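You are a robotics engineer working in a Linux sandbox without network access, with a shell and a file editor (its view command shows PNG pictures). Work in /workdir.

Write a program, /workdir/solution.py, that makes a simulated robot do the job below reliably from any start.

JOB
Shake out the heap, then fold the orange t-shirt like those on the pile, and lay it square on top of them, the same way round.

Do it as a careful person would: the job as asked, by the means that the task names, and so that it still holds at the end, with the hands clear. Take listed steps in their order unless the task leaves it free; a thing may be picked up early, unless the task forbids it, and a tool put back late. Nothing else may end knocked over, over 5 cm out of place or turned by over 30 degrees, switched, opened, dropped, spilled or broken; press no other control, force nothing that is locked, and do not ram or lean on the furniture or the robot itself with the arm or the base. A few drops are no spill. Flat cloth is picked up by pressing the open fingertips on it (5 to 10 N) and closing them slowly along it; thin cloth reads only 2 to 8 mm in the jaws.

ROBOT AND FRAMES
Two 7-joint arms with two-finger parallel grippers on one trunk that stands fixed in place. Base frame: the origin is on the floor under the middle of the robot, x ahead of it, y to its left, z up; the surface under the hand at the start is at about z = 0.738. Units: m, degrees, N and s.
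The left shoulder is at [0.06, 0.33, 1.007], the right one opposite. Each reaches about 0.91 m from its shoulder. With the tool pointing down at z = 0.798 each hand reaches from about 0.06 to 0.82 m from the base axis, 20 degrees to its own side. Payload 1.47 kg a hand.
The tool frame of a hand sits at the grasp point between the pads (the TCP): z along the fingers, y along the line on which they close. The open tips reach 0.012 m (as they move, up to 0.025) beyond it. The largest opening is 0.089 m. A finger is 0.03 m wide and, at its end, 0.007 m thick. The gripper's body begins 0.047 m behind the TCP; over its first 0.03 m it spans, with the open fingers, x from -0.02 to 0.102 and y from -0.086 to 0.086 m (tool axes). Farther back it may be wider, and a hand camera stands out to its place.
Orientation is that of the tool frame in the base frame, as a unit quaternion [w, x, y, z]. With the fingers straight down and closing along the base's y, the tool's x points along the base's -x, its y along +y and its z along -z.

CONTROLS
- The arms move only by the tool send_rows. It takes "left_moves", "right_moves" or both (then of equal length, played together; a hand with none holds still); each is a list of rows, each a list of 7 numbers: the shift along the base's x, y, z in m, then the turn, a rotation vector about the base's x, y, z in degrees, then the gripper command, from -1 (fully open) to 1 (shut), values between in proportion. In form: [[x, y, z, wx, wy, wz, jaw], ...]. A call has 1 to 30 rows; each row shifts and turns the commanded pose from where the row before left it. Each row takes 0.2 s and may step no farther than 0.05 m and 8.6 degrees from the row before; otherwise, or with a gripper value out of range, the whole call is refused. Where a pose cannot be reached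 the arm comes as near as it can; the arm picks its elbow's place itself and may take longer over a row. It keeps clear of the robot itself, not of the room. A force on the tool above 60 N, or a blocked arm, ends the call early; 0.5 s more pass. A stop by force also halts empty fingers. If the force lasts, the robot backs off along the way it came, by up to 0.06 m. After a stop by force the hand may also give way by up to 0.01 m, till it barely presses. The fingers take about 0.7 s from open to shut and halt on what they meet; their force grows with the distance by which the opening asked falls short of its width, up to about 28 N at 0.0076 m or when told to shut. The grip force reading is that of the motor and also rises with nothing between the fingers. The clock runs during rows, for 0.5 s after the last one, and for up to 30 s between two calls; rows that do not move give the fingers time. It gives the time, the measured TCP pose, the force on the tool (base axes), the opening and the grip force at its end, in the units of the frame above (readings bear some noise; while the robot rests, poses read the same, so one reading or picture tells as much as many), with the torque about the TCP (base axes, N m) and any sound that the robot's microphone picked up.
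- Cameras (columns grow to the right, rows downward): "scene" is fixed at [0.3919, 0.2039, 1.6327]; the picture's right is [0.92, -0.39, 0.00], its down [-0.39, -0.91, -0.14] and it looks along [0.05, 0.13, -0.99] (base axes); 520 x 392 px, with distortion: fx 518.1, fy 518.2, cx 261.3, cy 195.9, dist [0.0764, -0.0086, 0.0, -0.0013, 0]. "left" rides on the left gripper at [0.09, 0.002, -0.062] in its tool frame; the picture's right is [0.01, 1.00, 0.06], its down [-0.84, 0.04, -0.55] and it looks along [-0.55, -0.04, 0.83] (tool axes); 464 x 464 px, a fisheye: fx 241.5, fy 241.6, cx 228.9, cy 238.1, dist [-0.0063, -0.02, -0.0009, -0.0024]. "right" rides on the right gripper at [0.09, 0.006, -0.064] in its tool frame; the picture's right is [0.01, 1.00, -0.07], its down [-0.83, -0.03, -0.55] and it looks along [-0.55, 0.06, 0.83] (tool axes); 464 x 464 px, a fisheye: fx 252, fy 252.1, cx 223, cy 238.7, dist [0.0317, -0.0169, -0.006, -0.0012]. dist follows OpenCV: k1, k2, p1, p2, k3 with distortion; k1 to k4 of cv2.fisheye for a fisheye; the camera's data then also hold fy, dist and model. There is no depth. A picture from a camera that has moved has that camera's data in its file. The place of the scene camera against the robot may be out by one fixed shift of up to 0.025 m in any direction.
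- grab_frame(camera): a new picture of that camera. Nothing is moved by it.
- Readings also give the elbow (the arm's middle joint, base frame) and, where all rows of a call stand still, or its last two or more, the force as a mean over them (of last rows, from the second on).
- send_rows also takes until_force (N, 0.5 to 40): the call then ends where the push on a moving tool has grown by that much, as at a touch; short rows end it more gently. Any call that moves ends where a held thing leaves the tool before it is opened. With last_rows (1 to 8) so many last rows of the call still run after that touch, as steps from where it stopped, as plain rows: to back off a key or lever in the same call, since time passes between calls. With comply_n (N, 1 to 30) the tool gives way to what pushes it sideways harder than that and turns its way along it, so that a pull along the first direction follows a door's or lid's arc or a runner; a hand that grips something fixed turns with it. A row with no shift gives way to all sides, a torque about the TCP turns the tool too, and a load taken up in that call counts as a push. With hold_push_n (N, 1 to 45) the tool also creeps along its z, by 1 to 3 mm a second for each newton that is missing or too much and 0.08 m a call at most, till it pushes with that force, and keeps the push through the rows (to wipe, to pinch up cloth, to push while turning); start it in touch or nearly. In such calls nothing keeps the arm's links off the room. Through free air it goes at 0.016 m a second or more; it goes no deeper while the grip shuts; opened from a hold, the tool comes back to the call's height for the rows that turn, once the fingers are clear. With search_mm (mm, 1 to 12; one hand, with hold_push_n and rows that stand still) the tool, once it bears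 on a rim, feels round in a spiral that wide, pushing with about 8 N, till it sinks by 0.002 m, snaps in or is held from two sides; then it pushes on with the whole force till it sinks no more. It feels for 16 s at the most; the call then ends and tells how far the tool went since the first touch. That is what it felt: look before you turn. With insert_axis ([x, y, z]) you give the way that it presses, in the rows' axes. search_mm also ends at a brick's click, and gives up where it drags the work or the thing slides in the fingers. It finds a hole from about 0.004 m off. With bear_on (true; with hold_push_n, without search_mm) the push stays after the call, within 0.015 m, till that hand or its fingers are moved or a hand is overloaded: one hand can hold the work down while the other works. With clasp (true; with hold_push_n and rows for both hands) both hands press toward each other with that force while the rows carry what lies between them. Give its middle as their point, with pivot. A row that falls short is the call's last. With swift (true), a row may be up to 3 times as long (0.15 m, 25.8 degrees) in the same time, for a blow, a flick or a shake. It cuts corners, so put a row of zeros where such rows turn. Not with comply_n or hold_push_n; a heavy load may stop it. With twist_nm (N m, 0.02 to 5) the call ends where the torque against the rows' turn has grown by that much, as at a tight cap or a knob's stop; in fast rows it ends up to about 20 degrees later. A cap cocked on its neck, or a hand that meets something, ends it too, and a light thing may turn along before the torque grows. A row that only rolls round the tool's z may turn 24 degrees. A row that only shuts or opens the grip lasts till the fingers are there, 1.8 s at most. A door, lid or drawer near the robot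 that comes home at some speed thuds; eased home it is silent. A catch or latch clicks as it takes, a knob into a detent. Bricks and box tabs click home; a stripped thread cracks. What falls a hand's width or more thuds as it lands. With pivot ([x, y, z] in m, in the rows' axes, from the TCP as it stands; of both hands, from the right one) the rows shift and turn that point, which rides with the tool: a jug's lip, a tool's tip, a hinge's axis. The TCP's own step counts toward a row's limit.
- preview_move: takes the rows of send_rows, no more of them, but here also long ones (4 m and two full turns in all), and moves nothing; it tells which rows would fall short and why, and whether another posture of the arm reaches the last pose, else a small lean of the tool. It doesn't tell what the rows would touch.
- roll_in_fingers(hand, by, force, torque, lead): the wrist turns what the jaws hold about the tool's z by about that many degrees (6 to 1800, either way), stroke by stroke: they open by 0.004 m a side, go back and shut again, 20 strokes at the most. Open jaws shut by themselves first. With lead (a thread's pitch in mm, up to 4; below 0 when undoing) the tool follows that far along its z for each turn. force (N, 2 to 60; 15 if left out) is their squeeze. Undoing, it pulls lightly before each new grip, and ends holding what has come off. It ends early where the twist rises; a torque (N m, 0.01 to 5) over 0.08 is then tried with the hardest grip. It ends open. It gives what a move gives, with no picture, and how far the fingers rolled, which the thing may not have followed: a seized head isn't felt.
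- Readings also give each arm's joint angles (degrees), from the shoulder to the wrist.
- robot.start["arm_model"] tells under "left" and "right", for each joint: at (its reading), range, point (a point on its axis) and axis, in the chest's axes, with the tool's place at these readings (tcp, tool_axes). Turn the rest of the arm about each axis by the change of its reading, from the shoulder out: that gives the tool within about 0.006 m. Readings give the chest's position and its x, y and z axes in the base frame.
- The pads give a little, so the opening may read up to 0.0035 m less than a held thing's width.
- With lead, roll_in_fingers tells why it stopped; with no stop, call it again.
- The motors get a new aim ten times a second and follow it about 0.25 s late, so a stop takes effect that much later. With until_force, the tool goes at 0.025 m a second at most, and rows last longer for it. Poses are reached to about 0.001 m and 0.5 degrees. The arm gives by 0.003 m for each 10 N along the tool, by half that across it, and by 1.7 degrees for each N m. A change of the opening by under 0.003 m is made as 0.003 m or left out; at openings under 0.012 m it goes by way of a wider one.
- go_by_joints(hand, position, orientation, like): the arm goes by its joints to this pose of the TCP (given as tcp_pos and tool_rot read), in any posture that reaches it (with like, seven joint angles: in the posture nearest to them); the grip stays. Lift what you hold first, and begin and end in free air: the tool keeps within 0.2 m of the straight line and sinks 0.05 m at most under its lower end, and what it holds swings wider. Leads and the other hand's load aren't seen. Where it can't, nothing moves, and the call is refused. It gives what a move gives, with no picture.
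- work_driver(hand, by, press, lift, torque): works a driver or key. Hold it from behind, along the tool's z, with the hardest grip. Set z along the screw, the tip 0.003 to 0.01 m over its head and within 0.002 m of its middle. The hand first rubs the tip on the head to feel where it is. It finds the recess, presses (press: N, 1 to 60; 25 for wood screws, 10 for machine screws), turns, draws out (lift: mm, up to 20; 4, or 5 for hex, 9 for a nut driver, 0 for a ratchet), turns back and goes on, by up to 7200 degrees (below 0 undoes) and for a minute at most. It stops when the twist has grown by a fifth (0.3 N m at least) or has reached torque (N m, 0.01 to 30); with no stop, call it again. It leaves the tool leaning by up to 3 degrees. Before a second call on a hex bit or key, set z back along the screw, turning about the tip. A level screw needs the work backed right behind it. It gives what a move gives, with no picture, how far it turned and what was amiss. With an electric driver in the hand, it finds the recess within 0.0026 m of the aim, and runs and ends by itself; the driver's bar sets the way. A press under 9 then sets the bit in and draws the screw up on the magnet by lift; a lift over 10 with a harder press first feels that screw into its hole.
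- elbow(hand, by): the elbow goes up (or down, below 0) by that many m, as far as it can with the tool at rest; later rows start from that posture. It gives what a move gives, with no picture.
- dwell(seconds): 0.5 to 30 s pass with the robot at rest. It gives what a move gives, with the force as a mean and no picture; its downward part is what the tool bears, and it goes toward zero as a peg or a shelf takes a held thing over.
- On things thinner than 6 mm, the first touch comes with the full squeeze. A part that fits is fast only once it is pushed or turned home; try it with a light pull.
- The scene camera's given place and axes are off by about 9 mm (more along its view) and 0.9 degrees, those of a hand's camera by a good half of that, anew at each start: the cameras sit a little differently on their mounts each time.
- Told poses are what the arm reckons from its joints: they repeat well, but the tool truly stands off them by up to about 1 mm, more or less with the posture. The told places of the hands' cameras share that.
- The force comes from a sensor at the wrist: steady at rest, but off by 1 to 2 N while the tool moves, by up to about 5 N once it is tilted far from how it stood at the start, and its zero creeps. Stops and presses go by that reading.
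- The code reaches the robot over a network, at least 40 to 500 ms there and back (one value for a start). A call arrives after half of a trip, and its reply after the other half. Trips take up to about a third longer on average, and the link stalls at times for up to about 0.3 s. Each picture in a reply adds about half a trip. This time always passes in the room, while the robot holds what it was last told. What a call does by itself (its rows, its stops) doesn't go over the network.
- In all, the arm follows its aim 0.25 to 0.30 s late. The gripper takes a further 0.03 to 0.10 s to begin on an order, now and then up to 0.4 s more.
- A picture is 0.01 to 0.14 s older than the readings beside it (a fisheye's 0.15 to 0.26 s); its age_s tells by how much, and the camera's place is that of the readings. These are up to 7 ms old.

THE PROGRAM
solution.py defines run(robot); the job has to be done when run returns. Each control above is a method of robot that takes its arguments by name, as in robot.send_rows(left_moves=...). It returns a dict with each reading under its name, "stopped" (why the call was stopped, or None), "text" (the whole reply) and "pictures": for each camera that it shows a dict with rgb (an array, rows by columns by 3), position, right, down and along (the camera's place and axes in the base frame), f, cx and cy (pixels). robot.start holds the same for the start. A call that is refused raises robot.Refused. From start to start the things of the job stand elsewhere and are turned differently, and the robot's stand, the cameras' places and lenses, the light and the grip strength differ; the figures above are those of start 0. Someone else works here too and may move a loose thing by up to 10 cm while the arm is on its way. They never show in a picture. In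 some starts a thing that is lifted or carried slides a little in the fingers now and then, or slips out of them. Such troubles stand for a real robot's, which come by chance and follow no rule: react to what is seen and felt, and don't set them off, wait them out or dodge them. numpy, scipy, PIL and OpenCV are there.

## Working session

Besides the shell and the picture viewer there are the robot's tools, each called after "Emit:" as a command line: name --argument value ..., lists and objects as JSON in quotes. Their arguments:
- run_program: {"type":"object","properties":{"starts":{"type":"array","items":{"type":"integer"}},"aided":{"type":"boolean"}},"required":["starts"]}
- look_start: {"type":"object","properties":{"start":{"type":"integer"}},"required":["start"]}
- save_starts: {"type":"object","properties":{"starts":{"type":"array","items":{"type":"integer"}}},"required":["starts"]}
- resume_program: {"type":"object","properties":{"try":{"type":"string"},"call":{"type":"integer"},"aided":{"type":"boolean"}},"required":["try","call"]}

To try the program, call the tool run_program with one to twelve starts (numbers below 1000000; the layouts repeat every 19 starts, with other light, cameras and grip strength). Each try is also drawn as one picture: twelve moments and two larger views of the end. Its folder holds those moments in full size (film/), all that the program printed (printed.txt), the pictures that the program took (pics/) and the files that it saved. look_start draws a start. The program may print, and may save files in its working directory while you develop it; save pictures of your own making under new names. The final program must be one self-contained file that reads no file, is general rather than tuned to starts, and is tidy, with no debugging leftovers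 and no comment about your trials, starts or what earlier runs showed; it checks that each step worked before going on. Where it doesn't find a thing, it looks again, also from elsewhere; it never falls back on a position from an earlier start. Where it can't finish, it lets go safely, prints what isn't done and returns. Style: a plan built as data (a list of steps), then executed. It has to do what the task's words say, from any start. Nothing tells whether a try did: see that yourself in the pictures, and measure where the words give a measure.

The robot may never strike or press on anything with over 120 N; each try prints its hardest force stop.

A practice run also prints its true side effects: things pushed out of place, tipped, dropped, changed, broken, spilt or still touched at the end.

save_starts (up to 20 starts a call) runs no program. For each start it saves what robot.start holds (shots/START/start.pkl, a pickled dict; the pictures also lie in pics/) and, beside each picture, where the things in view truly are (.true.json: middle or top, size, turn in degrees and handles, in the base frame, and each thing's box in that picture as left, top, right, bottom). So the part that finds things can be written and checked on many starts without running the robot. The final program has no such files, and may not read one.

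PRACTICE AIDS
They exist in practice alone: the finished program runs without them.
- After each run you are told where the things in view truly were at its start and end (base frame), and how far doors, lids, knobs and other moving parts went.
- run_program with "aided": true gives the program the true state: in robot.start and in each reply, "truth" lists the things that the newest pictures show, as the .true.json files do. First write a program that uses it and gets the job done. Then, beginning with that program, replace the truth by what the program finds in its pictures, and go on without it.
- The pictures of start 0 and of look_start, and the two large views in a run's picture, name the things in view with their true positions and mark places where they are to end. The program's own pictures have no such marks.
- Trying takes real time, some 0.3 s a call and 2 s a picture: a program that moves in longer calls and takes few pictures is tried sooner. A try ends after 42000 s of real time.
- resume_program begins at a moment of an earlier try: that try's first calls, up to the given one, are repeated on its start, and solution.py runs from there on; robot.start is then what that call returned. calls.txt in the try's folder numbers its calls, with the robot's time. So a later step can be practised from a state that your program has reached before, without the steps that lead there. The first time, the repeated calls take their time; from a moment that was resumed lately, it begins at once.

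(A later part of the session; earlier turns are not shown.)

View /tmp/all.png

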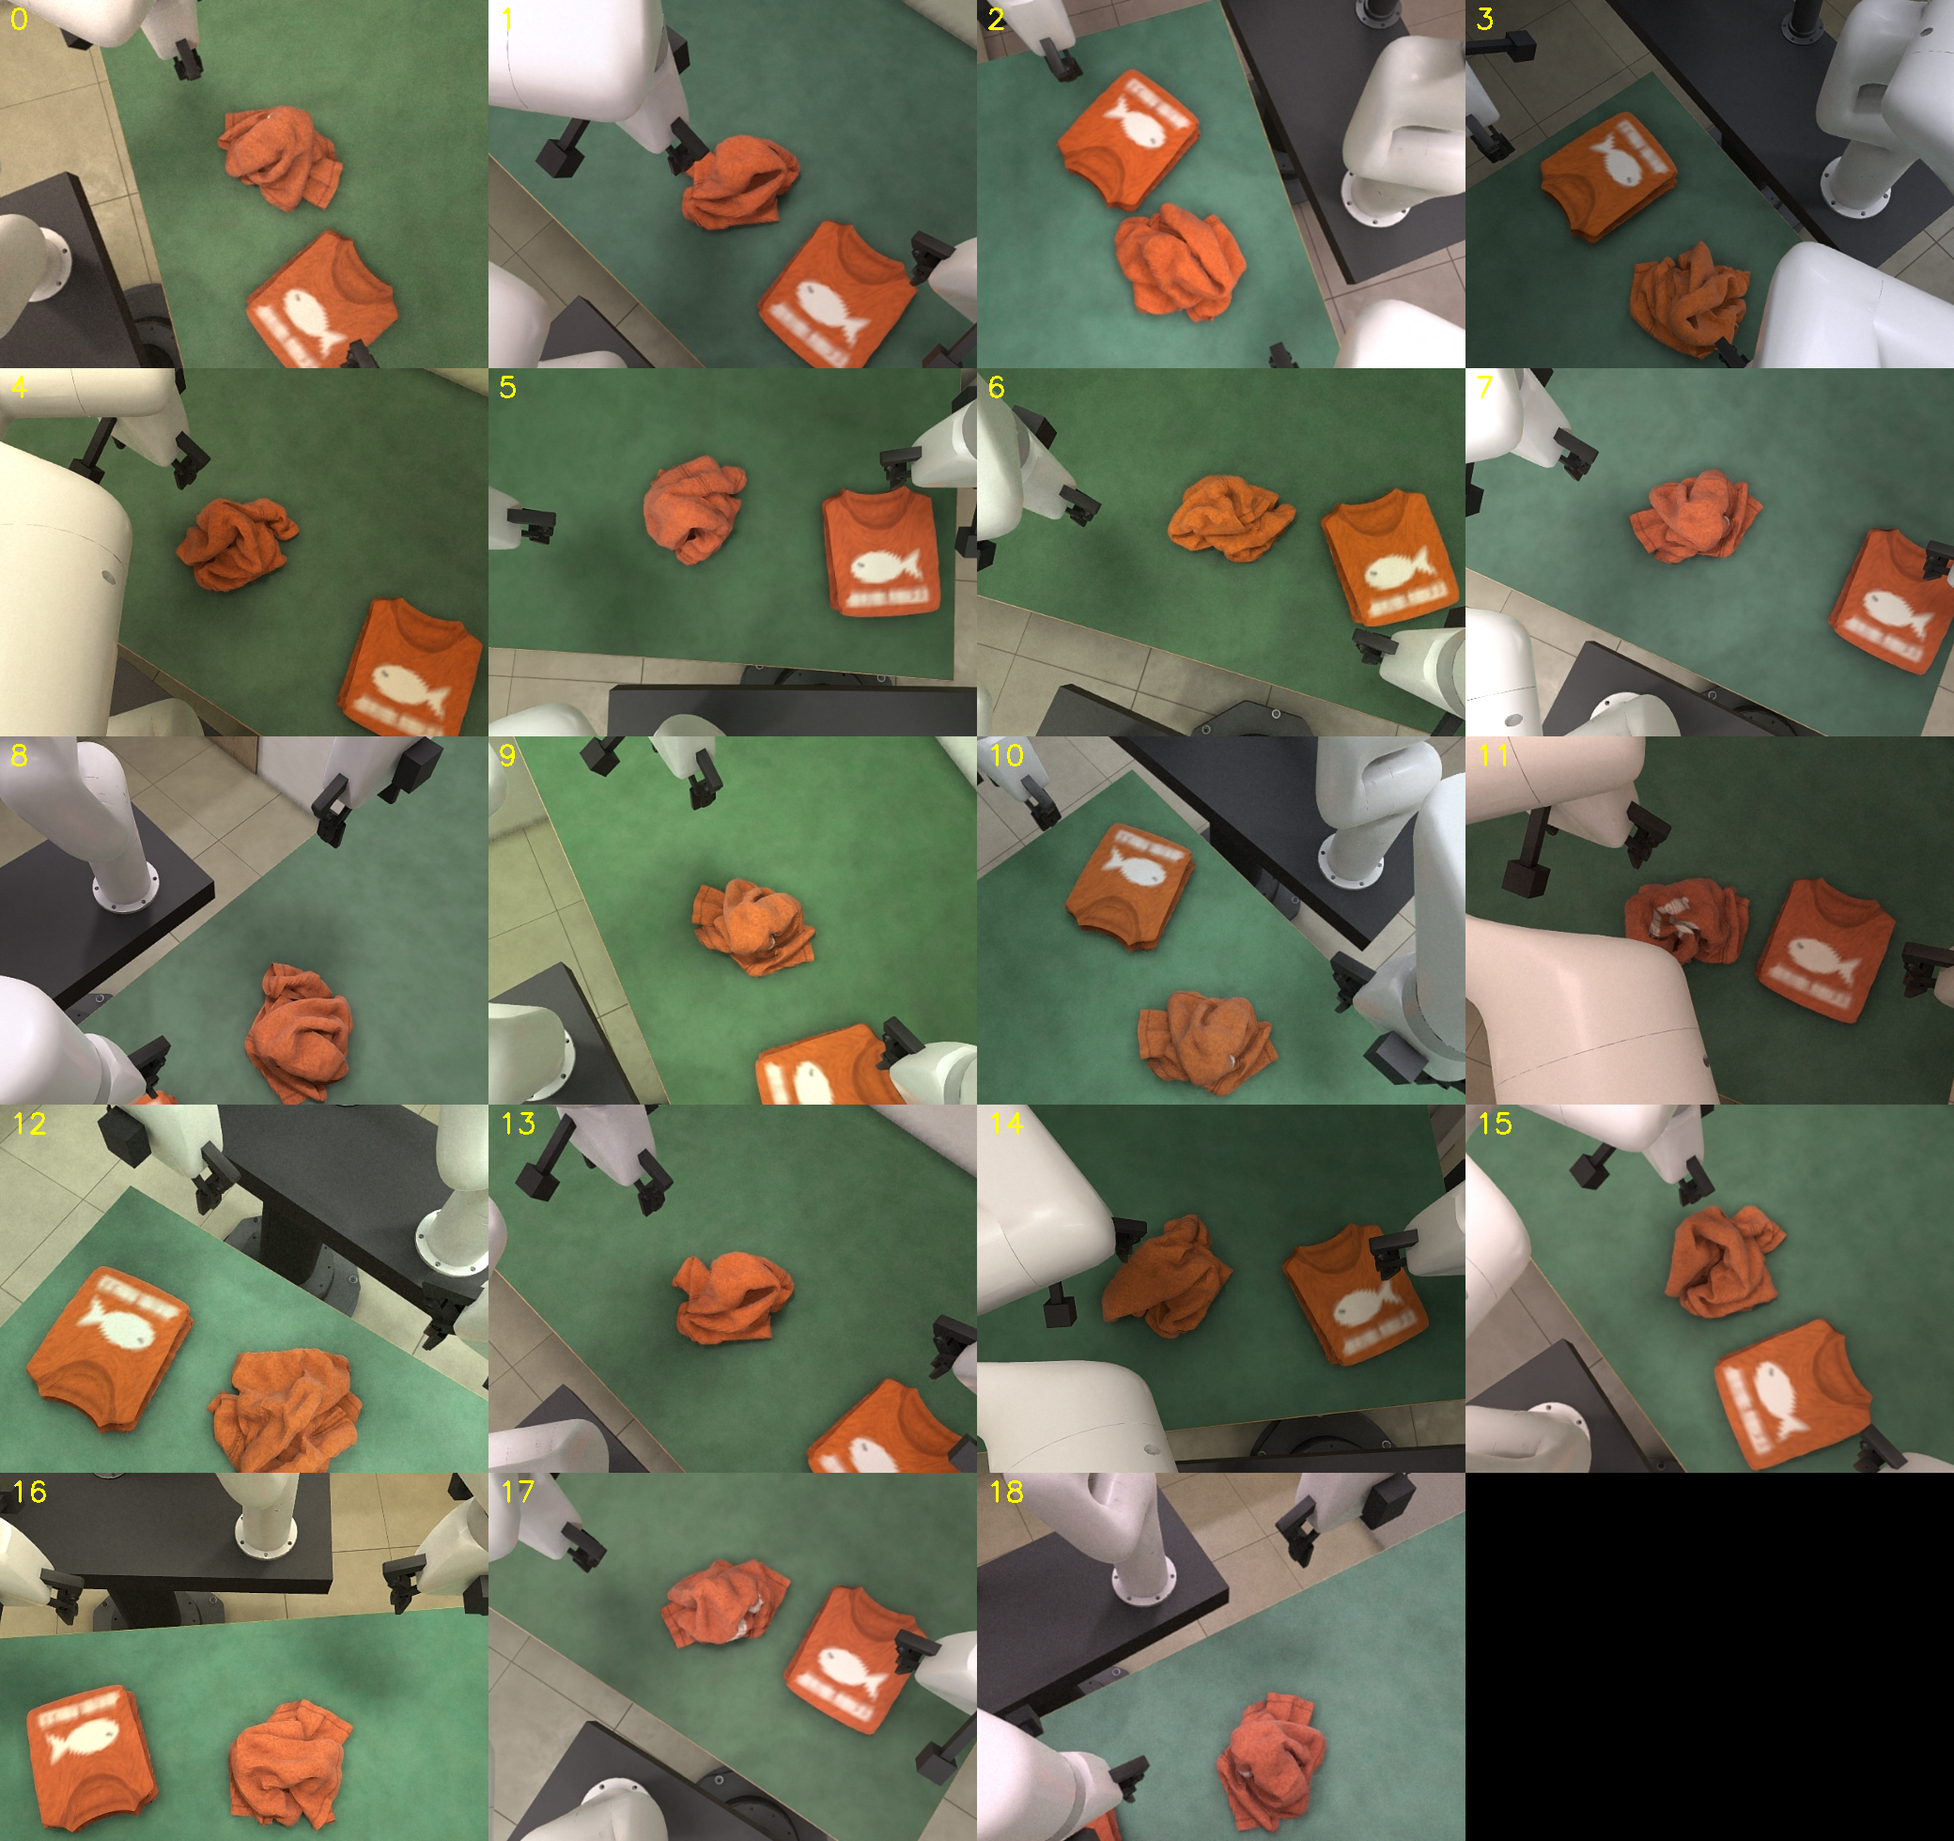

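```bash
mkdir -p /workdir/dev && cd /workdir && cat > dev/cam.py <<'EOF'
import numpy as np, cv2, json, pickle
def project(pic, P):
    P=np.asarray(P,float)
    d=P-np.asarray(pic['position'])
    x=d@np.asarray(pic['right']); y=d@np.asarray(pic['down']); z=d@np.asarray(pic['along'])
    k=pic['dist']
    if pic['model']=='fisheye':
        r=np.hypot(x,y)+1e-12
        th=np.arctan2(r,z)
        t2=th*th
        td=th*(1+t2*(k[0]+t2*(k[1]+t2*(k[2]+t2*k[3]))))
        u=x/r*td; v=y/r*td
        ok=th<1.15
    else:
        ok=z>0.05
        z=np.where(ok,z,1)
        a=x/z;b=y/z;r2=a*a+b*b
        s=1+r2*(k[0]+r2*(k[1]+r2*k[4]))
        u=a*s+2*k[2]*a*b+k[3]*(r2+2*a*a); v=b*s+k[2]*(r2+2*b*b)+2*k[3]*a*b
        ok=ok&(r2<1)
    return pic['f']*u+pic['cx'], pic['fy']*v+pic['cy'], ok
def ortho(pic,z,x0=0.0,x1=1.3,y0=-0.5,y1=1.4,res=0.004):
    xs=np.arange(x1,x0,-res); ys=np.arange(y1,y0,-res)
    X,Y=np.meshgrid(xs,ys,indexing='ij')
    u,v,ok=project(pic,np.stack([X,Y,np.full_like(X,z)],-1))
    im=cv2.remap(pic['rgb'],u.astype(np.float32),v.astype(np.float32),cv2.INTER_CUBIC)
    im[~ok]=0
    return im
def loadpic(path):
    p=json.load(open(path.replace('.png','.json')))
    p['rgb']=cv2.imread(path)[:,:,::-1].copy()
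    return p
EOF
python3 -c "
import sys; sys.path.insert(0,'dev')
from cam import *
ims=[]
for i in range(19):
    d=pickle.load(open(f'shots/{i}/start.pkl','rb'))
    t=json.load(open(f'shots/{i}/pics/000_scene.true.json'))['things']
    z=min(c[2] for c in t[0]['own_corners'])-0.001
    o=[ortho(d['pictures'][k],z) for k in ('left','right')]
    im=o[0].copy(); c=int((1.4-0.25)/0.004); im[:,c:]=o[1][:,c:]
    im=im[:,:,::-1].copy()
    for x in np.arange(0,1.3,0.2): cv2.line(im,(0,int((1.3-x)/0.004)),(1000,int((1.3-x)/0.004)),(255,255,255) if abs(x-0.4)<.01 else (120,120,120),1)
    for y in np.arange(-0.4,1.4,0.2): cv2.line(im,(int((1.4-y)/0.004),0),(int((1.4-y)/0.004),1000),(255,255,255) if abs(y)<.01 else (120,120,120),1)
    s=ortho(dict(d['pictures']['scene'],rgb=np.full((392,520,3),255,np.uint8)),z)[:,:,0]
    cs,_=cv2.findContours(s,0,1); cv2.drawContours(im,cs,-1,(255,255,0),1)
    cv2.putText(im,str(i),(10,30),0,1,(0,255,255),2)
    ims.append(im)
ims.append(ims[0]*0)
cv2.imwrite('/tmp/all.png',np.vstack([np.hstack(ims[i:i+4]) for i in range(0,20,4)]))
"
```

```text
(no output)
```

View /tmp/all.png

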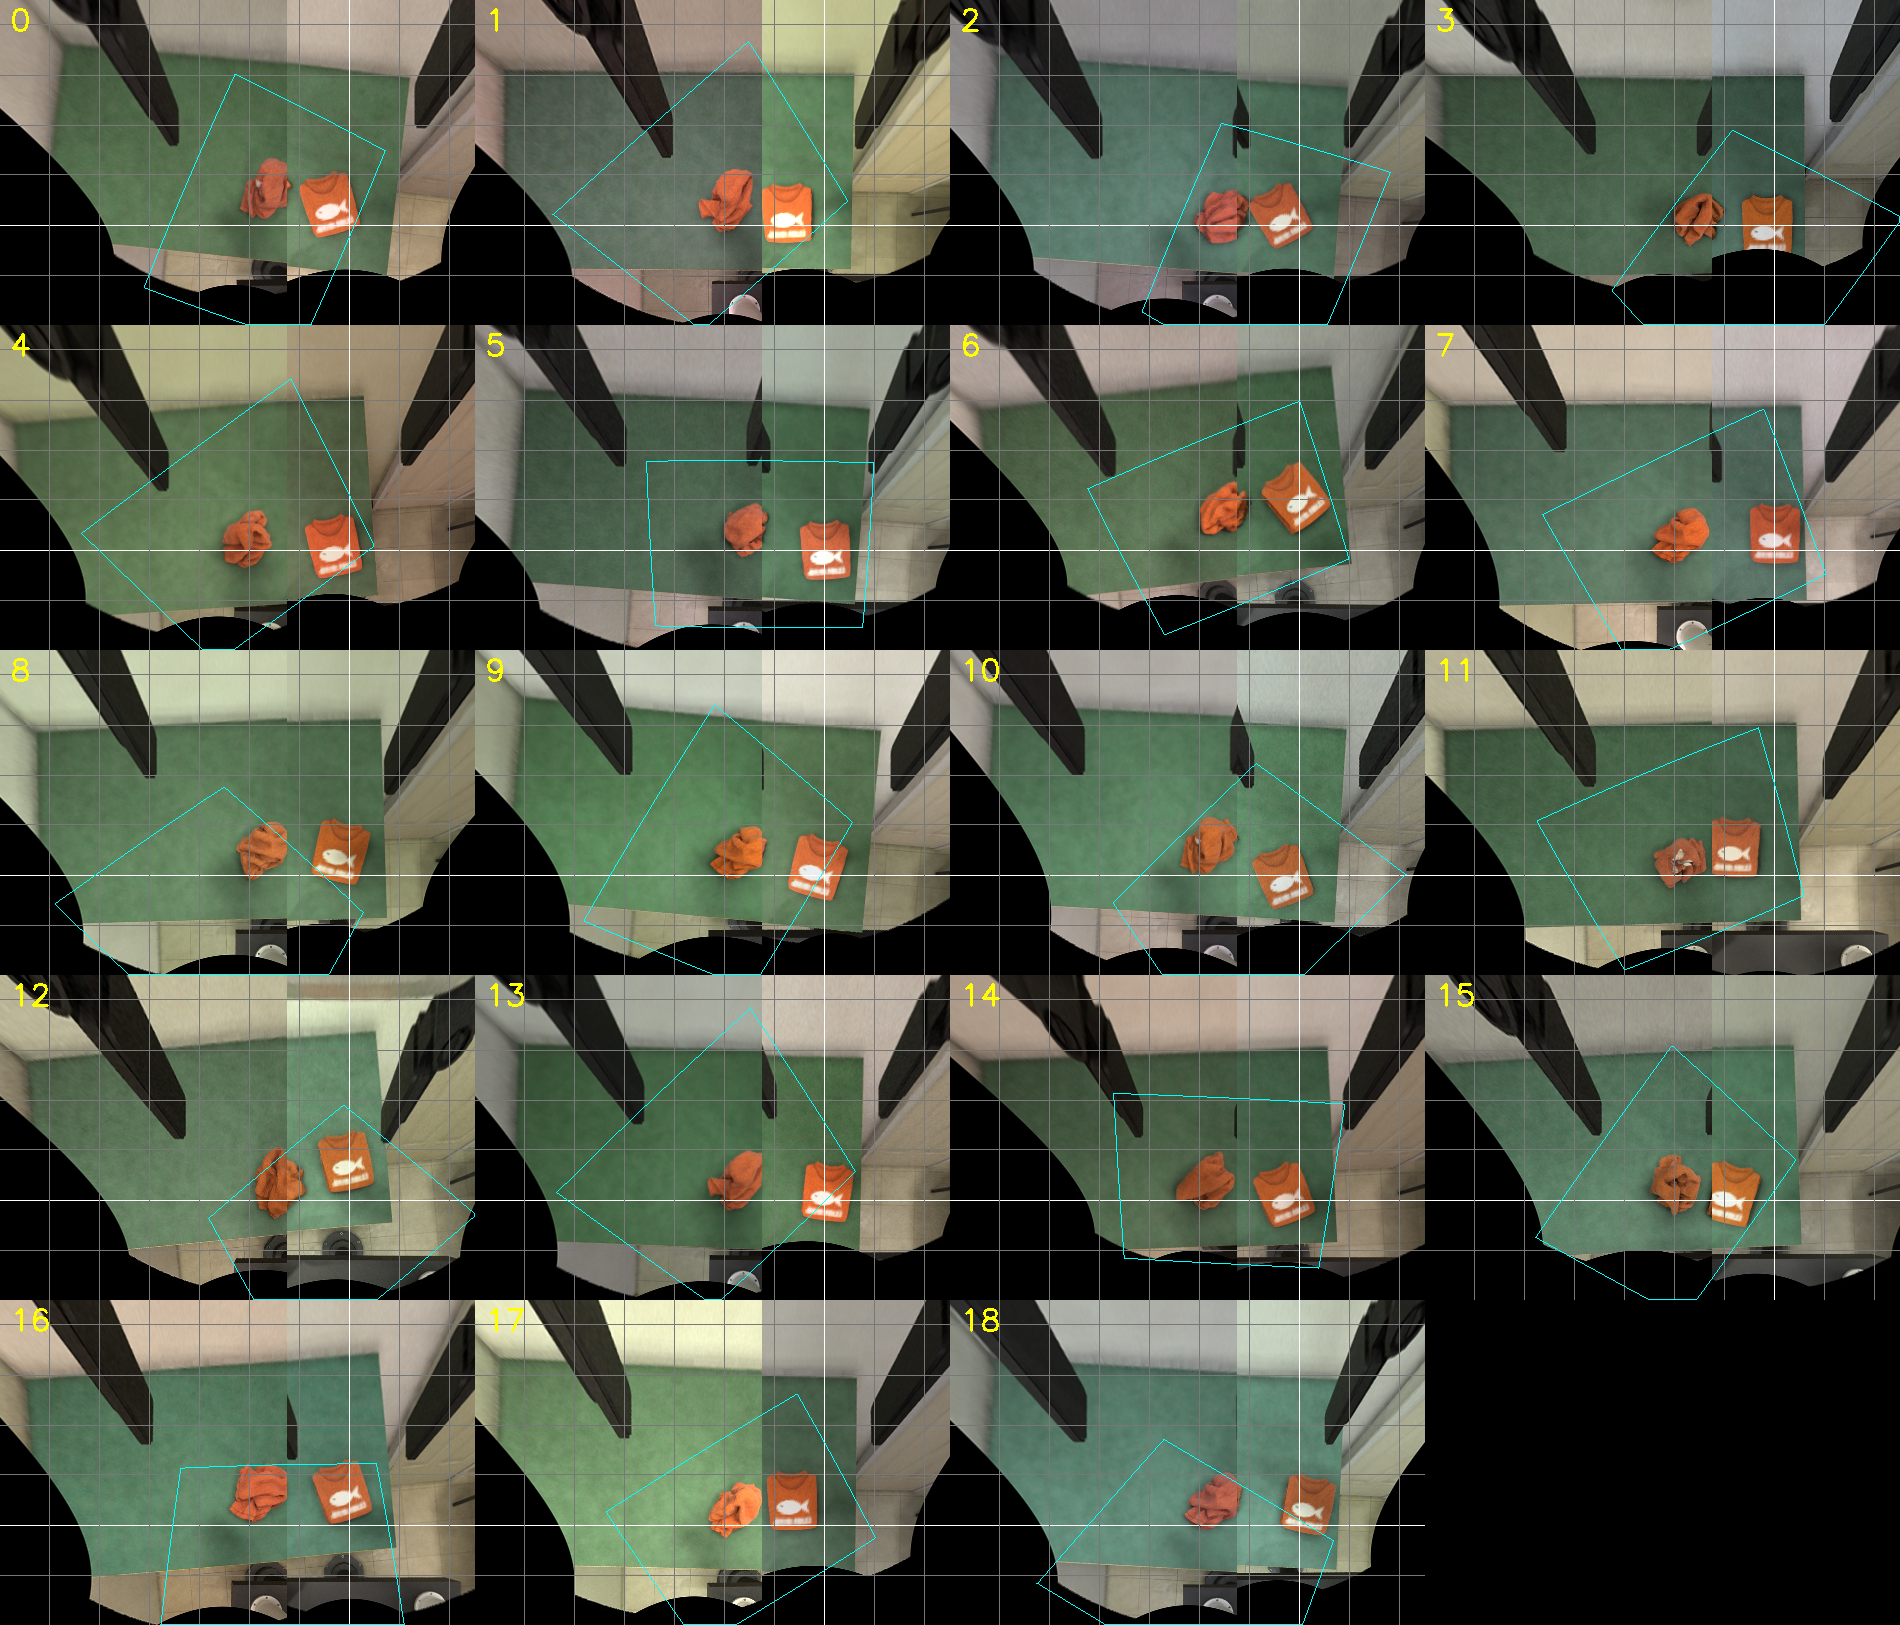

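```bash
python3 -m pip list 2>/dev/null; which gcc g++ cc clang rustc; python3 --version; lscpu | head -20; df -h /workdir /tmp
```

```text
Python 3.13.15
Filesystem      Size  Used Avail Use% Mounted on
/dev/vda        252G  1.4G   80G   2% /
/dev/vda        252G  1.4G   80G   2% /which: no gcc in (/usr/local/sbin:/usr/local/bin:/usr/sbin:/usr/bin:/sbin:/bin)
which: no g++ in (/usr/local/sbin:/usr/local/bin:/usr/sbin:/usr/bin:/sbin:/bin)
which: no cc in (/usr/local/sbin:/usr/local/bin:/usr/sbin:/usr/bin:/sbin:/bin)
which: no clang in (/usr/local/sbin:/usr/local/bin:/usr/sbin:/usr/bin:/sbin:/bin)
which: no rustc in (/usr/local/sbin:/usr/local/bin:/usr/sbin:/usr/bin:/sbin:/bin)
bash: lscpu: command not found
```

```bash
cd /workdir && cat > solution.py <<'EOF'
import time, os
import numpy as np
from scipy.spatial.transform import Rotation as Rot

def run(robot):
    S={'r':robot.start}
    print(os.getcwd())
    print(robot.start.get('truth'))
    def pose(h):
        q=S['r'][h+'_tool_rot']
        return np.array(S['r'][h+'_tcp_pos']), Rot.from_quat([q[1],q[2],q[3],q[0]])
    def call(name,**kw):
        t=time.time()
        r=getattr(robot,name)(**kw)
        if 'left_tcp_pos' in r: S['r']=r
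        print(name,'real',round(time.time()-t,1),'sim',r.get('time_s'),r['stopped'],list(r['pictures']),r.get('left_tcp_pos'),r.get('left_ft_force'),r.get('left_grip_width'),flush=True)
        return r
    def move(h,p,R,jaw,step=0.045,**kw):
        p0,R0=pose(h)
        d=np.array(p)-p0
        w=np.degrees((R*R0.inv()).as_rotvec()) if R is not None else np.zeros(3)
        n=int(max(np.ceil(np.linalg.norm(d)/step),np.ceil(np.linalg.norm(w)/8.4),1))
        return call('send_rows',**{h+'_moves':[[*map(float,d/n),*map(float,w/n),jaw]]*n},**kw)
    t=[t for t in robot.start['truth'] if t['name']=='orange t-shirt'][0] if isinstance(robot.start['truth'],list) else None
    c=t['centre'] if t else [0.524,0.34,0.77]
    r=move('left',[c[0],c[1],0.9],None,-1)
    print(r['text']); print(r.keys())
    r=move('left',[c[0],c[1],0.79],None,-1)
    r=call('send_rows',left_moves=[[0,0,0,0,0,0,1]])
    r=move('left',[0.45,0.4,1.3],None,1)
    print(r['text'])
    z=np.array([0.2,0.9,-0.1]); z/=np.linalg.norm(z)
    x=np.array([0,0,1.]); x-=z*(x@z); x/=np.linalg.norm(x)
    R=Rot.from_matrix(np.stack([x,np.cross(z,x),z],1))
    q=R.as_quat()
    try:
        r=call('go_by_joints',hand='right',position=[0.38,0.08,1.2],orientation=[float(q[3]),*map(float,q[:3])])
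        print(r['text'])
    except robot.Refused as e: print('refused',e)
    for cam in ('right','left','scene'):
        r=call('grab_frame',camera=cam)
    print(r['text']); print(r.get('truth'))
    r=call('dwell',seconds=2)
    print(r['text'])
    r=call('preview_move',left_moves=[[0.6,0,0,0,0,0,1]])
    print(r)
    for k in range(3):
        call('send_rows',left_moves=[[0,0,0,0,0,-15,1]]*6)
        r=call('grab_frame',camera='right')
        print(r.get('truth'))
EOF
```

```text
(no output)
```

Emit:
run_program --starts '[0]' --aided true

```text
start 0: the program ran to its end; ended at 21 s after 16 calls; force stops 0; side effects: shop tee is still touched; picture: runs/002_start0/film.png
truly, at the start (base frame, m): orange t-shirt middle [0.524, 0.34, 0.77], its own corners (two of the hem, then the upper outer ends) [[0.446, 0.345, 0.74], [0.518, 0.346, 0.74], [0.562, 0.237, 0.739], [0.479, 0.423, 0.739]], the middle of its top edge [0.605, 0.308, 0.743], 21% lying open; folded orange t-shirt middle [0.486, 0.068, 0.768]; folded orange t-shirt middle [0.489, 0.075, 0.748]
truly, at the end (base frame, m): orange t-shirt middle [0.451, 0.397, 1.24], its own corners (two of the hem, then the upper outer ends) [[0.474, 0.315, 1.188], [0.465, 0.378, 1.229], [0.514, 0.455, 1.178], [0.428, 0.343, 1.084]], the middle of its top edge [0.46, 0.493, 1.208], 14% lying open; folded orange t-shirt middle [0.486, 0.068, 0.768]
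 [[0.357, 0.358, 1.226], [0.521, 0.322, 1.207], [0.556, 0.391, 1.227], [0.339, 0.429, 1.159]], 'top_z': 1.334, 'own_corners': [[0.361, 0.384, 1.199], [0.428, 0.391, 1.231], [0.511, 0.333, 1.193], [0.4, 0.432, 1.092]], 'lies_open': 0.14, 'neck': [0.547, 0.383, 1.228]}, {'name': 'folded orange t-shirt', 'centre': [0.486, 0.068, 0.768], 'corners': [[0.357, 0.101, 0.768], [0.397, -0.033, 0.768], [0.597, 0.003, 0.774], [0.544, 0.182, 0.776]], 'top_z': 0.779}], 'pictures': {}}
send_rows real 31.2 sim 17.1 None [] [0.4506, 0.3995, 1.3006] [0.0, -0.1, -1.0] 0.0124
grab_frame real 2.5 sim None None ['right'] None None None
[{'name': 'orange t-shirt', 'centre': [0.45, 0.402, 1.243], 'corners': [[0.405, 0.491, 1.221], [0.377, 0.33, 1.196], [0.454, 0.3, 1.219], [0.476, 0.509, 1.155]], 'top_z': 1.335, 'own_corners': [[0.428, 0.485, 1.193], [0.438, 0.42, 1.229], [0.389, 0.341, 1.184], [0.48, 0.448, 1.087]], 'lies_open': 0.14, 'neck': [0.437, 0.303, 1.221]}, {'name': 'folded orange t-shirt', 'centre': [0.486, 0.068, 0.768], 'corners': [[0.357, 0.101, 0.768], [0.397, -0.033, 0.768], [0.597, 0.003, 0.774], [0.544, 0.182, 0.776]], 'top_z': 0.779}]
send_rows real 29.0 sim 19.1 None [] [0.4509, 0.3994, 1.3007] [-0.2, -0.1, -0.7] 0.0121
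grab_frame real 2.8 sim None None ['right'] None None None
[{'name': 'orange t-shirt', 'centre': [0.453, 0.4, 1.241], 'corners': [[0.382, 0.472, 1.189], [0.346, 0.399, 1.213], [0.56, 0.379, 1.151], [0.546, 0.44, 1.214]], 'top_z': 1.334, 'own_corners': [[0.534, 0.426, 1.189], [0.471, 0.414, 1.229], [0.393, 0.459, 1.179], [0.502, 0.372, 1.084]], 'lies_open': 0.14, 'neck': [0.355, 0.409, 1.214]}, {'name': 'folded orange t-shirt', 'centre': [0.486, 0.068, 0.768], 'corners': [[0.357, 0.101, 0.768], [0.397, -0.033, 0.768], [0.597, 0.003, 0.774], [0.544, 0.182, 0.776]], 'top_z': 0.779}]
send_rows real 30.0 sim 21.1 None [] [0.4508, 0.3996, 1.301] [0.6, -0.1, -0.8] 0.0115
grab_frame real 2.4 sim None None ['right'] None None None
[{'name': 'orange t-shirt', 'centre': [0.451, 0.397, 1.239], 'corners': [[0.447, 0.502, 1.207], [0.431, 0.288, 1.152], [0.491, 0.304, 1.212], [0.522, 0.466, 1.185]], 'top_z': 1.335, 'own_corners': [[0.476, 0.316, 1.188], [0.465, 0.378, 1.229], [0.509, 0.455, 1.175], [0.424, 0.343, 1.084]], 'lies_open': 0.14, 'neck': [0.456, 0.493, 1.208]}, {'name': 'folded orange t-shirt', 'centre': [0.486, 0.068, 0.768], 'corners': [[0.357, 0.101, 0.768], [0.397, -0.033, 0.768], [0.597, 0.003, 0.774], [0.544, 0.182, 0.776]], 'top_z': 0.779}]
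```

```bash
cd /workdir && ls -R runs | head -50 && cat runs/002_start0/calls.txt | cut -c1-200 && cut -c1-420 runs/002_start0/printed.txt
```

```text
runs:
002_start0

runs/002_start0:
calls.txt
film
film.png
pics
printed.txt
solution.py

runs/002_start0/film:
00_0s.png
01_0s.png
02_6s.png
03_6s.png
04_12s.png
05_12s.png
06_13s.png
07_13s.png
08_19s.png
09_19s.png
10_21s.png
11_21s.png

runs/002_start0/pics:
000_left.json
000_left.png
000_right.json
000_right.png
000_scene.json
000_scene.png
008_right.json
008_right.png
009_left.json
009_left.png
010_scene.json
010_scene.png
014_right.json
014_right.png
017_right.json
017_right.png
019_right.json
019_right.png
1 1.6 s send_rows
2 2.9 s send_rows
3 5.5 s send_rows
4 9.0 s send_rows
5 11.9 s go_by_joints
6 12.1 s grab_frame
7 12.4 s grab_frame
8 12.5 s grab_frame
9 15.2 s dwell
10 15.3 s preview_move
11 17.1 s send_rows
12 17.2 s grab_frame
13 19.1 s send_rows
14 19.2 s grab_frame
15 21.1 s send_rows
16 21.2 s grab_frame
/workdir/runs/002_start0
[{'name': 'orange t-shirt', 'centre': [0.524, 0.34, 0.77], 'corners': [[0.431, 0.403, 0.742], [0.558, 0.218, 0.747], [0.617, 0.285, 0.74], [0.466, 0.447, 0.742]], 'top_z': 0.849, 'own_corners': [[0.446, 0.345, 0.74], [0.518, 0.346, 0.74], [0.562, 0.237, 0.739], [0.479, 0.423, 0.739]], 'lies_open': 0.21, 'neck': [0.605, 0.308, 0.743]}, {'name': 'folded orange t-shirt', 'centre': [0.486, 0.068, 0.768], 'corners': [[0.3
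send_rows real 1.0 sim 1.6 None [] [0.5234, 0.3398, 0.8993] [-0.5, -0.4, -0.4] 0.0887
time_s: 1.6
left_tcp_pos: [0.5234, 0.3398, 0.8993]
left_tool_rot: [-0.003, 0.0, 1.0, 0.001]
left_ft_force: [-0.5, -0.4, -0.4]
left_ft_torque: [0.04, -0.06, -0.02]
left_grip_width: 0.0887
left_finger_force: 0.0
left_joint angles: [-104.1, -20.8, 98.2, 123.3, 24.8, 56.5, 160.4]
left_elbow: [0.1369, 0.2348, 1.2779]
right_tcp_pos: [0.4626, 0.0067, 1.0749]
right_tool_rot: [0.0, 0.0, 1.0, 0.0]
right_ft_force: [-0.3, -0.1, -0.2]
right_ft_torque: [0.02, -0.04, 0.0]
right_grip_width: 0.0887
right_finger_force: 0.0
right_joint angles: [31.9, 9.3, 9.0, 88.0, -1.5, 82.7, -139.1]
right_elbow: [0.1399, -0.2711, 1.2881]
left joints allow a turn about the tool's z of: [350.0, -40.0]
chest position: [0.0, 0.0003, 1.007]
chest axes: [[1.0, 0.0, 0.0], [0.0, 1.0, -0.0001], [0.0, 0.0001, 1.0]]
dict_keys(['stopped', 'text', 'time_s', 'left_tcp_pos', 'left_tool_rot', 'left_ft_force', 'left_ft_torque', 'left_grip_width', 'left_finger_force', 'left_joint angles', 'left_elbow', 'right_tcp_pos', 'right_tool_rot', 'right_ft_force', 'right_ft_torque', 'right_grip_width', 'right_finger_force', 'right_joint angles', 'right_elbow', "left joints allow a turn about the tool's z of", 'chest position', 'chest axes', 'tru
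send_rows real 4.7 sim 2.9 None [] [0.5242, 0.3408, 0.7904] [0.1, 0.2, 0.6] 0.0887
send_rows real 33.8 sim 5.5 None [] [0.5242, 0.3411, 0.7906] [0.1, 0.3, 0.7] 0.0137
send_rows real 51.4 sim 9.0 None [] [0.4504, 0.3993, 1.3008] [0.0, -0.3, -0.6] 0.0131
time_s: 9.0
left_tcp_pos: [0.4504, 0.3993, 1.3008]
left_tool_rot: [0.0, -0.001, 1.0, 0.0]
left_ft_force: [0.0, -0.3, -0.6]
left_ft_torque: [0.01, -0.02, 0.01]
left_grip_width: 0.0131
left_finger_force: 27.3
left_joint angles: [-55.5, 7.6, 55.0, 51.6, -7.5, 123.7, 175.3]
left_elbow: [0.134, 0.362, 1.293]
right_tcp_pos: [0.4629, 0.0062, 1.0748]
right_tool_rot: [0.0, 0.0, 1.0, 0.0]
right_ft_force: [-0.3, -0.2, -0.1]
right_ft_torque: [0.02, -0.05, 0.0]
right_grip_width: 0.0887
right_finger_force: 0.1
right_joint angles: [31.8, 9.4, 9.0, 88.0, -1.5, 82.8, -139.1]
right_elbow: [0.1402, -0.2711, 1.288]
left joints allow a turn about the tool's z of: [360.0, 0.0]
chest position: [0.0, 0.0002, 1.007]
chest axes: [[1.0, 0.0, 0.0], [0.0, 1.0, 0.0], [0.0, 0.0, 1.0]]
go_by_joints real 39.0 sim 11.9 None [] [0.4502, 0.3993, 1.3008] [0.2, -0.2, -0.7] 0.0131
time_s: 11.9
left_tcp_pos: [0.4502, 0.3993, 1.3008]
left_tool_rot: [0.0, -0.001, 1.0, 0.0]
left_ft_force: [0.2, -0.2, -0.7]
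left_ft_torque: [0.01, 0.02, 0.02]
left_grip_width: 0.0131
left_finger_force: 27.5
left_joint angles: [-55.6, 7.5, 55.1, 51.7, -7.4, 123.7, 175.2]
left_elbow: [0.1342, 0.3621, 1.2939]
right_tcp_pos: [0.38, 0.0798, 1.1993]
right_tool_rot: [-0.42, 0.58, 0.466, 0.52]
right_ft_force: [0.1, 0.2, -0.6]
right_ft_torque: [0.06, -0.01, 0.01]
right_grip_width: 0.0887
right_finger_force: 0.0
right_joint angles: [60.7, -25.3, -13.7, 132.9, 104.7, 29.4, -116.6]
right_elbow: [0.0321, -0.405, 1.2939]
chest position: [0.0, 0.0002, 1.007]
chest axes: [[1.0, 0.0, 0.0], [0.0, 1.0, 0.0], [0.0, 0.0, 1.0]]
grab_frame real 3.0 sim None None ['right'] None None None
grab_frame real 4.8 sim None None ['left'] None None None
grab_frame real 2.9 sim None None ['scene'] None None None
taken
[{'name': 'orange t-shirt', 'centre': [0.447, 0.399, 1.246], 'corners': [[0.357, 0.358, 1.226], [0.521, 0.322, 1.207], [0.556, 0.391, 1.227], [0.339, 0.429, 1.159]], 'top_z': 1.334, 'own_corners': [[0.361, 0.384, 1.199], [0.428, 0.391, 1.231], [0.511, 0.333, 1.193], [0.4, 0.433, 1.092]], 'lies_open': 0.14, 'neck': [0.547, 0.383, 1.228]}, {'name': 'folded orange t-shirt', 'centre': [0.486, 0.068, 0.768], 'corners': [[
dwell real 38.8 sim 15.2 None [] [0.4502, 0.3994, 1.3008] [-0.1, -0.1, -0.8] 0.0131
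time_s: 15.2
left_tcp_pos: [0.4502, 0.3994, 1.3008]
left_tool_rot: [0.0, -0.001, 1.0, 0.0]
left_ft_force: [-0.1, -0.1, -0.8]
left_mean force: [0.06, -0.17, -0.66]
left_ft_torque: [0.02, -0.01, 0.03]
left_grip_width: 0.0131
left_finger_force: 27.4
left_joint angles: [-55.6, 7.5, 55.1, 51.7, -7.4, 123.7, 175.2]
left_elbow: [0.1342, 0.3621, 1.2939]
right_tcp_pos: [0.38, 0.0797, 1.1997]
right_tool_rot: [-0.419, 0.58, 0.467, 0.52]
right_ft_force: [-0.2, 0.1, -0.2]
right_mean force: [-0.1, 0.11, -0.14]
right_ft_torque: [0.02, 0.0, -0.03]
right_grip_width: 0.0887
right_finger_force: 0.0
right_joint angles: [60.6, -25.3, -13.6, 132.9, 104.5, 29.4, -116.5]
right_elbow: [0.0321, -0.405, 1.2939]
chest position: [0.0, 0.0002, 1.007]
chest axes: [[1.0, 0.0, 0.0], [0.0, 1.0, 0.0], [0.0, 0.0, 1.0]]
preview_move real 1.7 sim None None [] None None None
{'stopped': None, 'text': 'left hand would fall short: row 1 (row 1: joint 7 at its end (1 is at the shoulder); short by 0.56 m and 0.0 degrees; no clear posture reaches the last pose from here)', 'left hand would fall short': 'row 1 (row 1: joint 7 at its end (1 is at the shoulder); short by 0.56 m and 0.0 degrees; no clear posture reaches the last pose from here)', 'truth': [{'name': 'orange t-shirt', 'centre': [0.
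send_rows real 31.2 sim 17.1 None [] [0.4506, 0.3995, 1.3006] [0.0, -0.1, -1.0] 0.0124
grab_frame real 2.5 sim None None ['right'] None None None
[{'name': 'orange t-shirt', 'centre': [0.45, 0.402, 1.243], 'corners': [[0.405, 0.491, 1.221], [0.377, 0.33, 1.196], [0.454, 0.3, 1.219], [0.476, 0.509, 1.155]], 'top_z': 1.335, 'own_corners': [[0.428, 0.485, 1.193], [0.438, 0.42, 1.229], [0.389, 0.341, 1.184], [0.48, 0.448, 1.087]], 'lies_open': 0.14, 'neck': [0.437, 0.303, 1.221]}, {'name': 'folded orange t-shirt', 'centre': [0.486, 0.068, 0.768], 'corners': [[0.35
send_rows real 29.0 sim 19.1 None [] [0.4509, 0.3994, 1.3007] [-0.2, -0.1, -0.7] 0.0121
grab_frame real 2.8 sim None None ['right'] None None None
[{'name': 'orange t-shirt', 'centre': [0.453, 0.4, 1.241], 'corners': [[0.382, 0.472, 1.189], [0.346, 0.399, 1.213], [0.56, 0.379, 1.151], [0.546, 0.44, 1.214]], 'top_z': 1.334, 'own_corners': [[0.534, 0.426, 1.189], [0.471, 0.414, 1.229], [0.393, 0.459, 1.179], [0.502, 0.372, 1.084]], 'lies_open': 0.14, 'neck': [0.355, 0.409, 1.214]}, {'name': 'folded orange t-shirt', 'centre': [0.486, 0.068, 0.768], 'corners': [[0.
send_rows real 30.0 sim 21.1 None [] [0.4508, 0.3996, 1.301] [0.6, -0.1, -0.8] 0.0115
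grab_frame real 2.4 sim None None ['right'] None None None
[{'name': 'orange t-shirt', 'centre': [0.451, 0.397, 1.239], 'corners': [[0.447, 0.502, 1.207], [0.431, 0.288, 1.152], [0.491, 0.304, 1.212], [0.522, 0.466, 1.185]], 'top_z': 1.335, 'own_corners': [[0.476, 0.316, 1.188], [0.465, 0.378, 1.229], [0.509, 0.455, 1.175], [0.424, 0.343, 1.084]], 'lies_open': 0.14, 'neck': [0.456, 0.493, 1.208]}, {'name': 'folded orange t-shirt', 'centre': [0.486, 0.068, 0.768], 'corners': 
```

View /workdir/runs/002_start0/film.png

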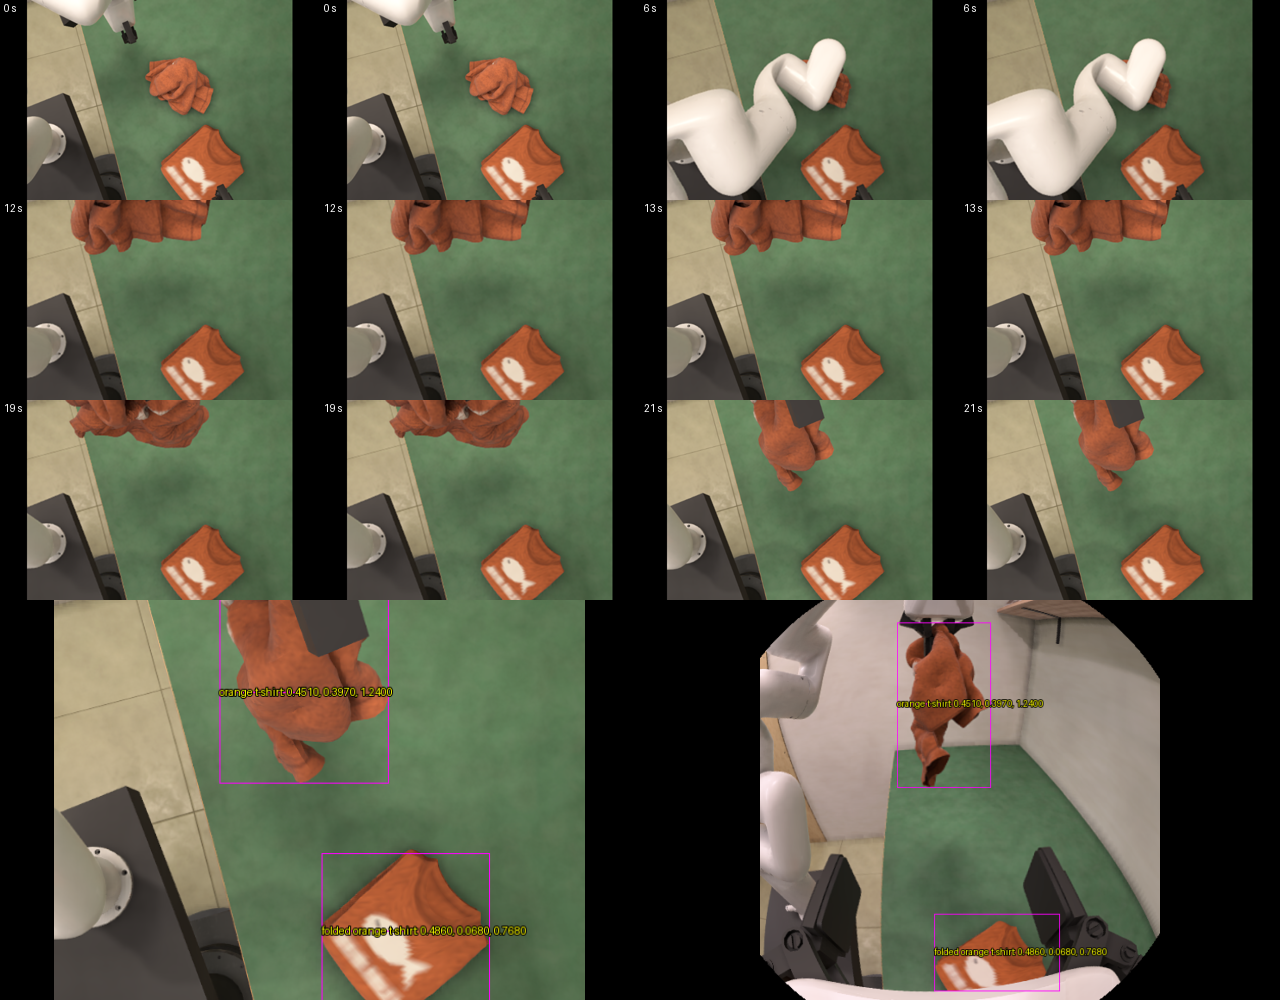

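```bash
cd /workdir && cat > dev/base.py <<'EOF'
import time, os, pickle, json
import numpy as np
from scipy.spatial.transform import Rotation as Rot

def unit(v):
    v=np.asarray(v,float); return v/(np.linalg.norm(v)+1e-12)
def heading(v): return np.degrees(np.arctan2(v[1],v[0]))
def dirv(a): return np.array([np.cos(np.radians(a)),np.sin(np.radians(a))])
def wrap(a): return (a+180)%360-180
def down(yaw, lean=0.0, toward=0.0):
    """tool x at heading yaw; the fingers lean by `lean` so that they point toward heading `toward`"""
    c,s=dirv(yaw)
    R=Rot.from_matrix([[c,s,0],[s,-c,0],[0,0,-1]])
    t=dirv(toward)
    return Rot.from_rotvec(np.radians(lean)*np.array([t[1],-t[0],0]))*R
def frame(z,x):
    z=unit(z); x=unit(np.asarray(x,float)-z*(np.asarray(x,float)@z))
    return Rot.from_matrix(np.stack([x,np.cross(z,x),z],1))
def jaw(w): return float(np.clip(1-2*w/0.089,-1,1))
SH={'left':np.array([0.06,0.33]),'right':np.array([0.06,-0.33])}
def P(xy,z): return np.array([xy[0],xy[1],z],float)

class Bot:
    def __init__(s,robot):
        s.robot=robot; s.r=robot.start; s.truth=robot.start.get('truth')
        s.log=[]; s.npic=0
        if 'left_tcp_pos' not in s.r: s.call('dwell',seconds=0.5)
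        s.jaw={h:(1.0 if s.r[h+'_finger_force']>10 else jaw(s.r[h+'_grip_width'])) for h in SH}
    def shirt(s):
        for t in s.truth or []:
            if t['name']=='orange t-shirt': return t
    def pile(s):
        return max([t for t in s.truth if t['name'].startswith('folded')],key=lambda t:t['top_z'])
    def pose(s,h):
        q=s.r[h+'_tool_rot']
        return np.array(s.r[h+'_tcp_pos']), Rot.from_quat([q[1],q[2],q[3],q[0]])
    def call(s,name,tag='',**kw):
        t=time.time()
        r=getattr(s.robot,name)(**kw)
        if r.get('truth'): s.truth=r['truth']
        msg=f"{name} {tag} real {time.time()-t:.0f}"
        if 'left_tcp_pos' in r:
            s.r=r
            msg+=f" t={r['time_s']} stop={r['stopped']}"
            for h in SH:
                if h+'_moves' in kw or kw.get('hand')==h:
                    msg+=f" {h[0]}:{r[h+'_tcp_pos']} F{r[h+'_ft_force']} w{r[h+'_grip_width']} q{[round(a) for a in r[h+'_joint angles']]}"
            ex=[l for l in r['text'].split('\n') if not l.startswith(('left_','right_','time_s','chest','left joints','right joints'))]
            if ex: msg+=' '+str(ex)
        print(msg,flush=True)
        return r
    def show(s,tag=''):
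        t=s.shirt()
        if t: print('   TRUTH',tag,'open',t.get('lies_open'),'own',t.get('own_corners'),'neck',t.get('neck'),'top',t['top_z'],flush=True)
    def pic(s,cam,tag=''):
        r=s.call('grab_frame',tag=cam+' '+tag,camera=cam)
        p=r['pictures'][cam]
        s.npic+=1
        pickle.dump(dict(p,truth=r.get('truth'),tag=tag,cam=cam,read={k:v for k,v in s.r.items() if k not in('pictures','text')}),open(f'p{s.npic:03d}_{cam}_{tag}.pkl','wb'))
        return p
    def rows(s,h,way,step=0.048,turn=8.4):
        p0,R0=s.pose(h); rows=[]
        for w in way:
            p,R,j,n=(list(w)+[None]*4)[:4]
            p=p0 if p is None else np.asarray(p,float); R=R0 if R is None else R
            if j is not None: s.jaw[h]=j
            d=p-p0; a=np.degrees((R*R0.inv()).as_rotvec())
            n=int(max(np.ceil(np.linalg.norm(d)/step),np.ceil(np.linalg.norm(a)/turn),n or 1))
            rows+=[[*map(float,d/n),*map(float,a/n),s.jaw[h]]]*n
            p0,R0=p,R
        return rows
    def move(s,h,way,tag='',**kw):
        rows=s.rows(h,way,*((0.145,25) if kw.get('swift') else (0.048,8.4)))
        for i in range(0,len(rows),30):
            r=s.call('send_rows',tag=tag,**{h+'_moves':rows[i:i+30]},**kw)
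            if r['stopped']: break
        return r
    def move2(s,wl,wr,tag='',**kw):
        step,turn=(0.145,25) if kw.get('swift') else (0.048,8.4)
        ways={'left':[(list(w)+[None]*4)[:4] for w in wl],'right':[(list(w)+[None]*4)[:4] for w in wr]}
        ns=[1]*len(wl)
        for h in ways:
            p0,R0=s.pose(h)
            for i,(p,R,j,n) in enumerate(ways[h]):
                p=p0 if p is None else np.asarray(p,float); R=R0 if R is None else R
                ns[i]=int(max(ns[i],n or 1,np.ceil(np.linalg.norm(p-p0)/step),np.ceil(np.degrees((R*R0.inv()).magnitude())/turn)))
                p0,R0=p,R
        rows={h:s.rows(h,[w[:3]+[n] for w,n in zip(ways[h],ns)],step,turn) for h in ways}
        for i in range(0,len(rows['left']),30):
            r=s.call('send_rows',tag=tag,left_moves=rows['left'][i:i+30],right_moves=rows['right'][i:i+30],**kw)
            if r['stopped']: break
        return r
    def joints(s,h,p,R,like=None,tag=''):
        q=R.as_quat()
        kw=dict(hand=h,position=[float(a) for a in p],orientation=[float(q[3]),*map(float,q[:3])])
        if like is not None: kw['like']=[float(a) for a in like]
        return s.call('go_by_joints',tag=tag,**kw)
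EOF
cat > solution.py <<'EOF'
import sys; sys.path.insert(0,'/workdir/dev')
from base import *

def run(robot):
    b=Bot(robot)
    print('wall',time.time())
    VIEW=(np.array([0.40,0.58,1.2]),down(0,11,0))
    b.joints('left',*VIEW,like=[-36,0,0,80,0,70,-36])
    b.joints('right',[0.42,0.0,1.05],frame([0.05,1,0.35],[0,0,1]))
    b.pic('left','top0')
    # table height, with several openings
    b.move('left',[([0.42,0.65,0.785],down(0),jaw(0.089))])
    for w in (0.089,0.06,0.04,0.02,0.0):
        b.move('left',[([0.42,0.65,0.785],down(0),jaw(w),4)])
        b.move('left',[([0.42,0.65,0.73],None,None,10)],until_force=4,tag=f'touch {w}')
    zt=b.pose('left')[0][2]
    print('tcp z at touch shut',zt)
    t=b.shirt(); c=t['centre']
    b.move('left',[([0.42,0.65,0.92],None,jaw(0.06)),(P(c,0.92),)])
    b.move('left',[(P(c,t['top_z']-0.02),),(None,None,1.0,4)],tag='grab')
    def hang_lay(tag):
        R=b.pose('left')[1]
        b.move('left',[(P(b.pose('left')[0],1.0),),([0.45,0.42,1.32],down(0))],swift=True,tag='lift')
        b.move('left',[([0.45,0.42,1.22],),([0.45,0.42,1.32],),([0.45,0.42,1.22],),([0.45,0.42,1.32],)],swift=True,tag='shake')
        b.pic('right','hang'+tag); b.show('hang')
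        t=b.shirt(); L=1.32-min(c[2] for c in t['own_corners']+[t['neck']])
        b.move('left',[([0.45,0.40,zt+L-0.03],),([0.45,0.40+L*0.6,zt+L*0.45],),([0.45,0.42+L,zt+0.02],),(None,None,jaw(0.06),2),([0.45,0.42+L,zt+0.11],)],tag='lay')
        b.move('left',[(*VIEW,-1)],swift=True,tag='view')
        b.pic('left','top'+tag); b.show('laid')
        b.call('dwell',seconds=0.5)
        return np.array([0.45,0.42+L])
    g=hang_lay('1')
    for k in '23':
        t=b.shirt()
        c=max(t['own_corners'],key=lambda c:np.linalg.norm(c[:2]-g))
        d=unit(np.array(t['centre'][:2])-c[:2]); q=c[:2]+d*0.02
        yaw=heading(d)
        if abs(wrap(yaw))>90: yaw=wrap(yaw+180)
        b.move('left',[(P(q,zt+0.05),down(yaw),jaw(0.04))],swift=True,tag='over')
        b.move('left',[(P(q,zt+0.012),)],tag='near')
        b.move('left',[(P(q,zt-0.01),None,None,4)],until_force=5,tag='touch')
        b.move('left',[(None,None,jaw(w)) for w in (0.03,0.02,0.01,0)],hold_push_n=6,tag='pinch')
        b.pic('left','pinch'+k)
        g=hang_lay(k)
    print('wall',time.time())
EOF
```

```text
(no output)
```

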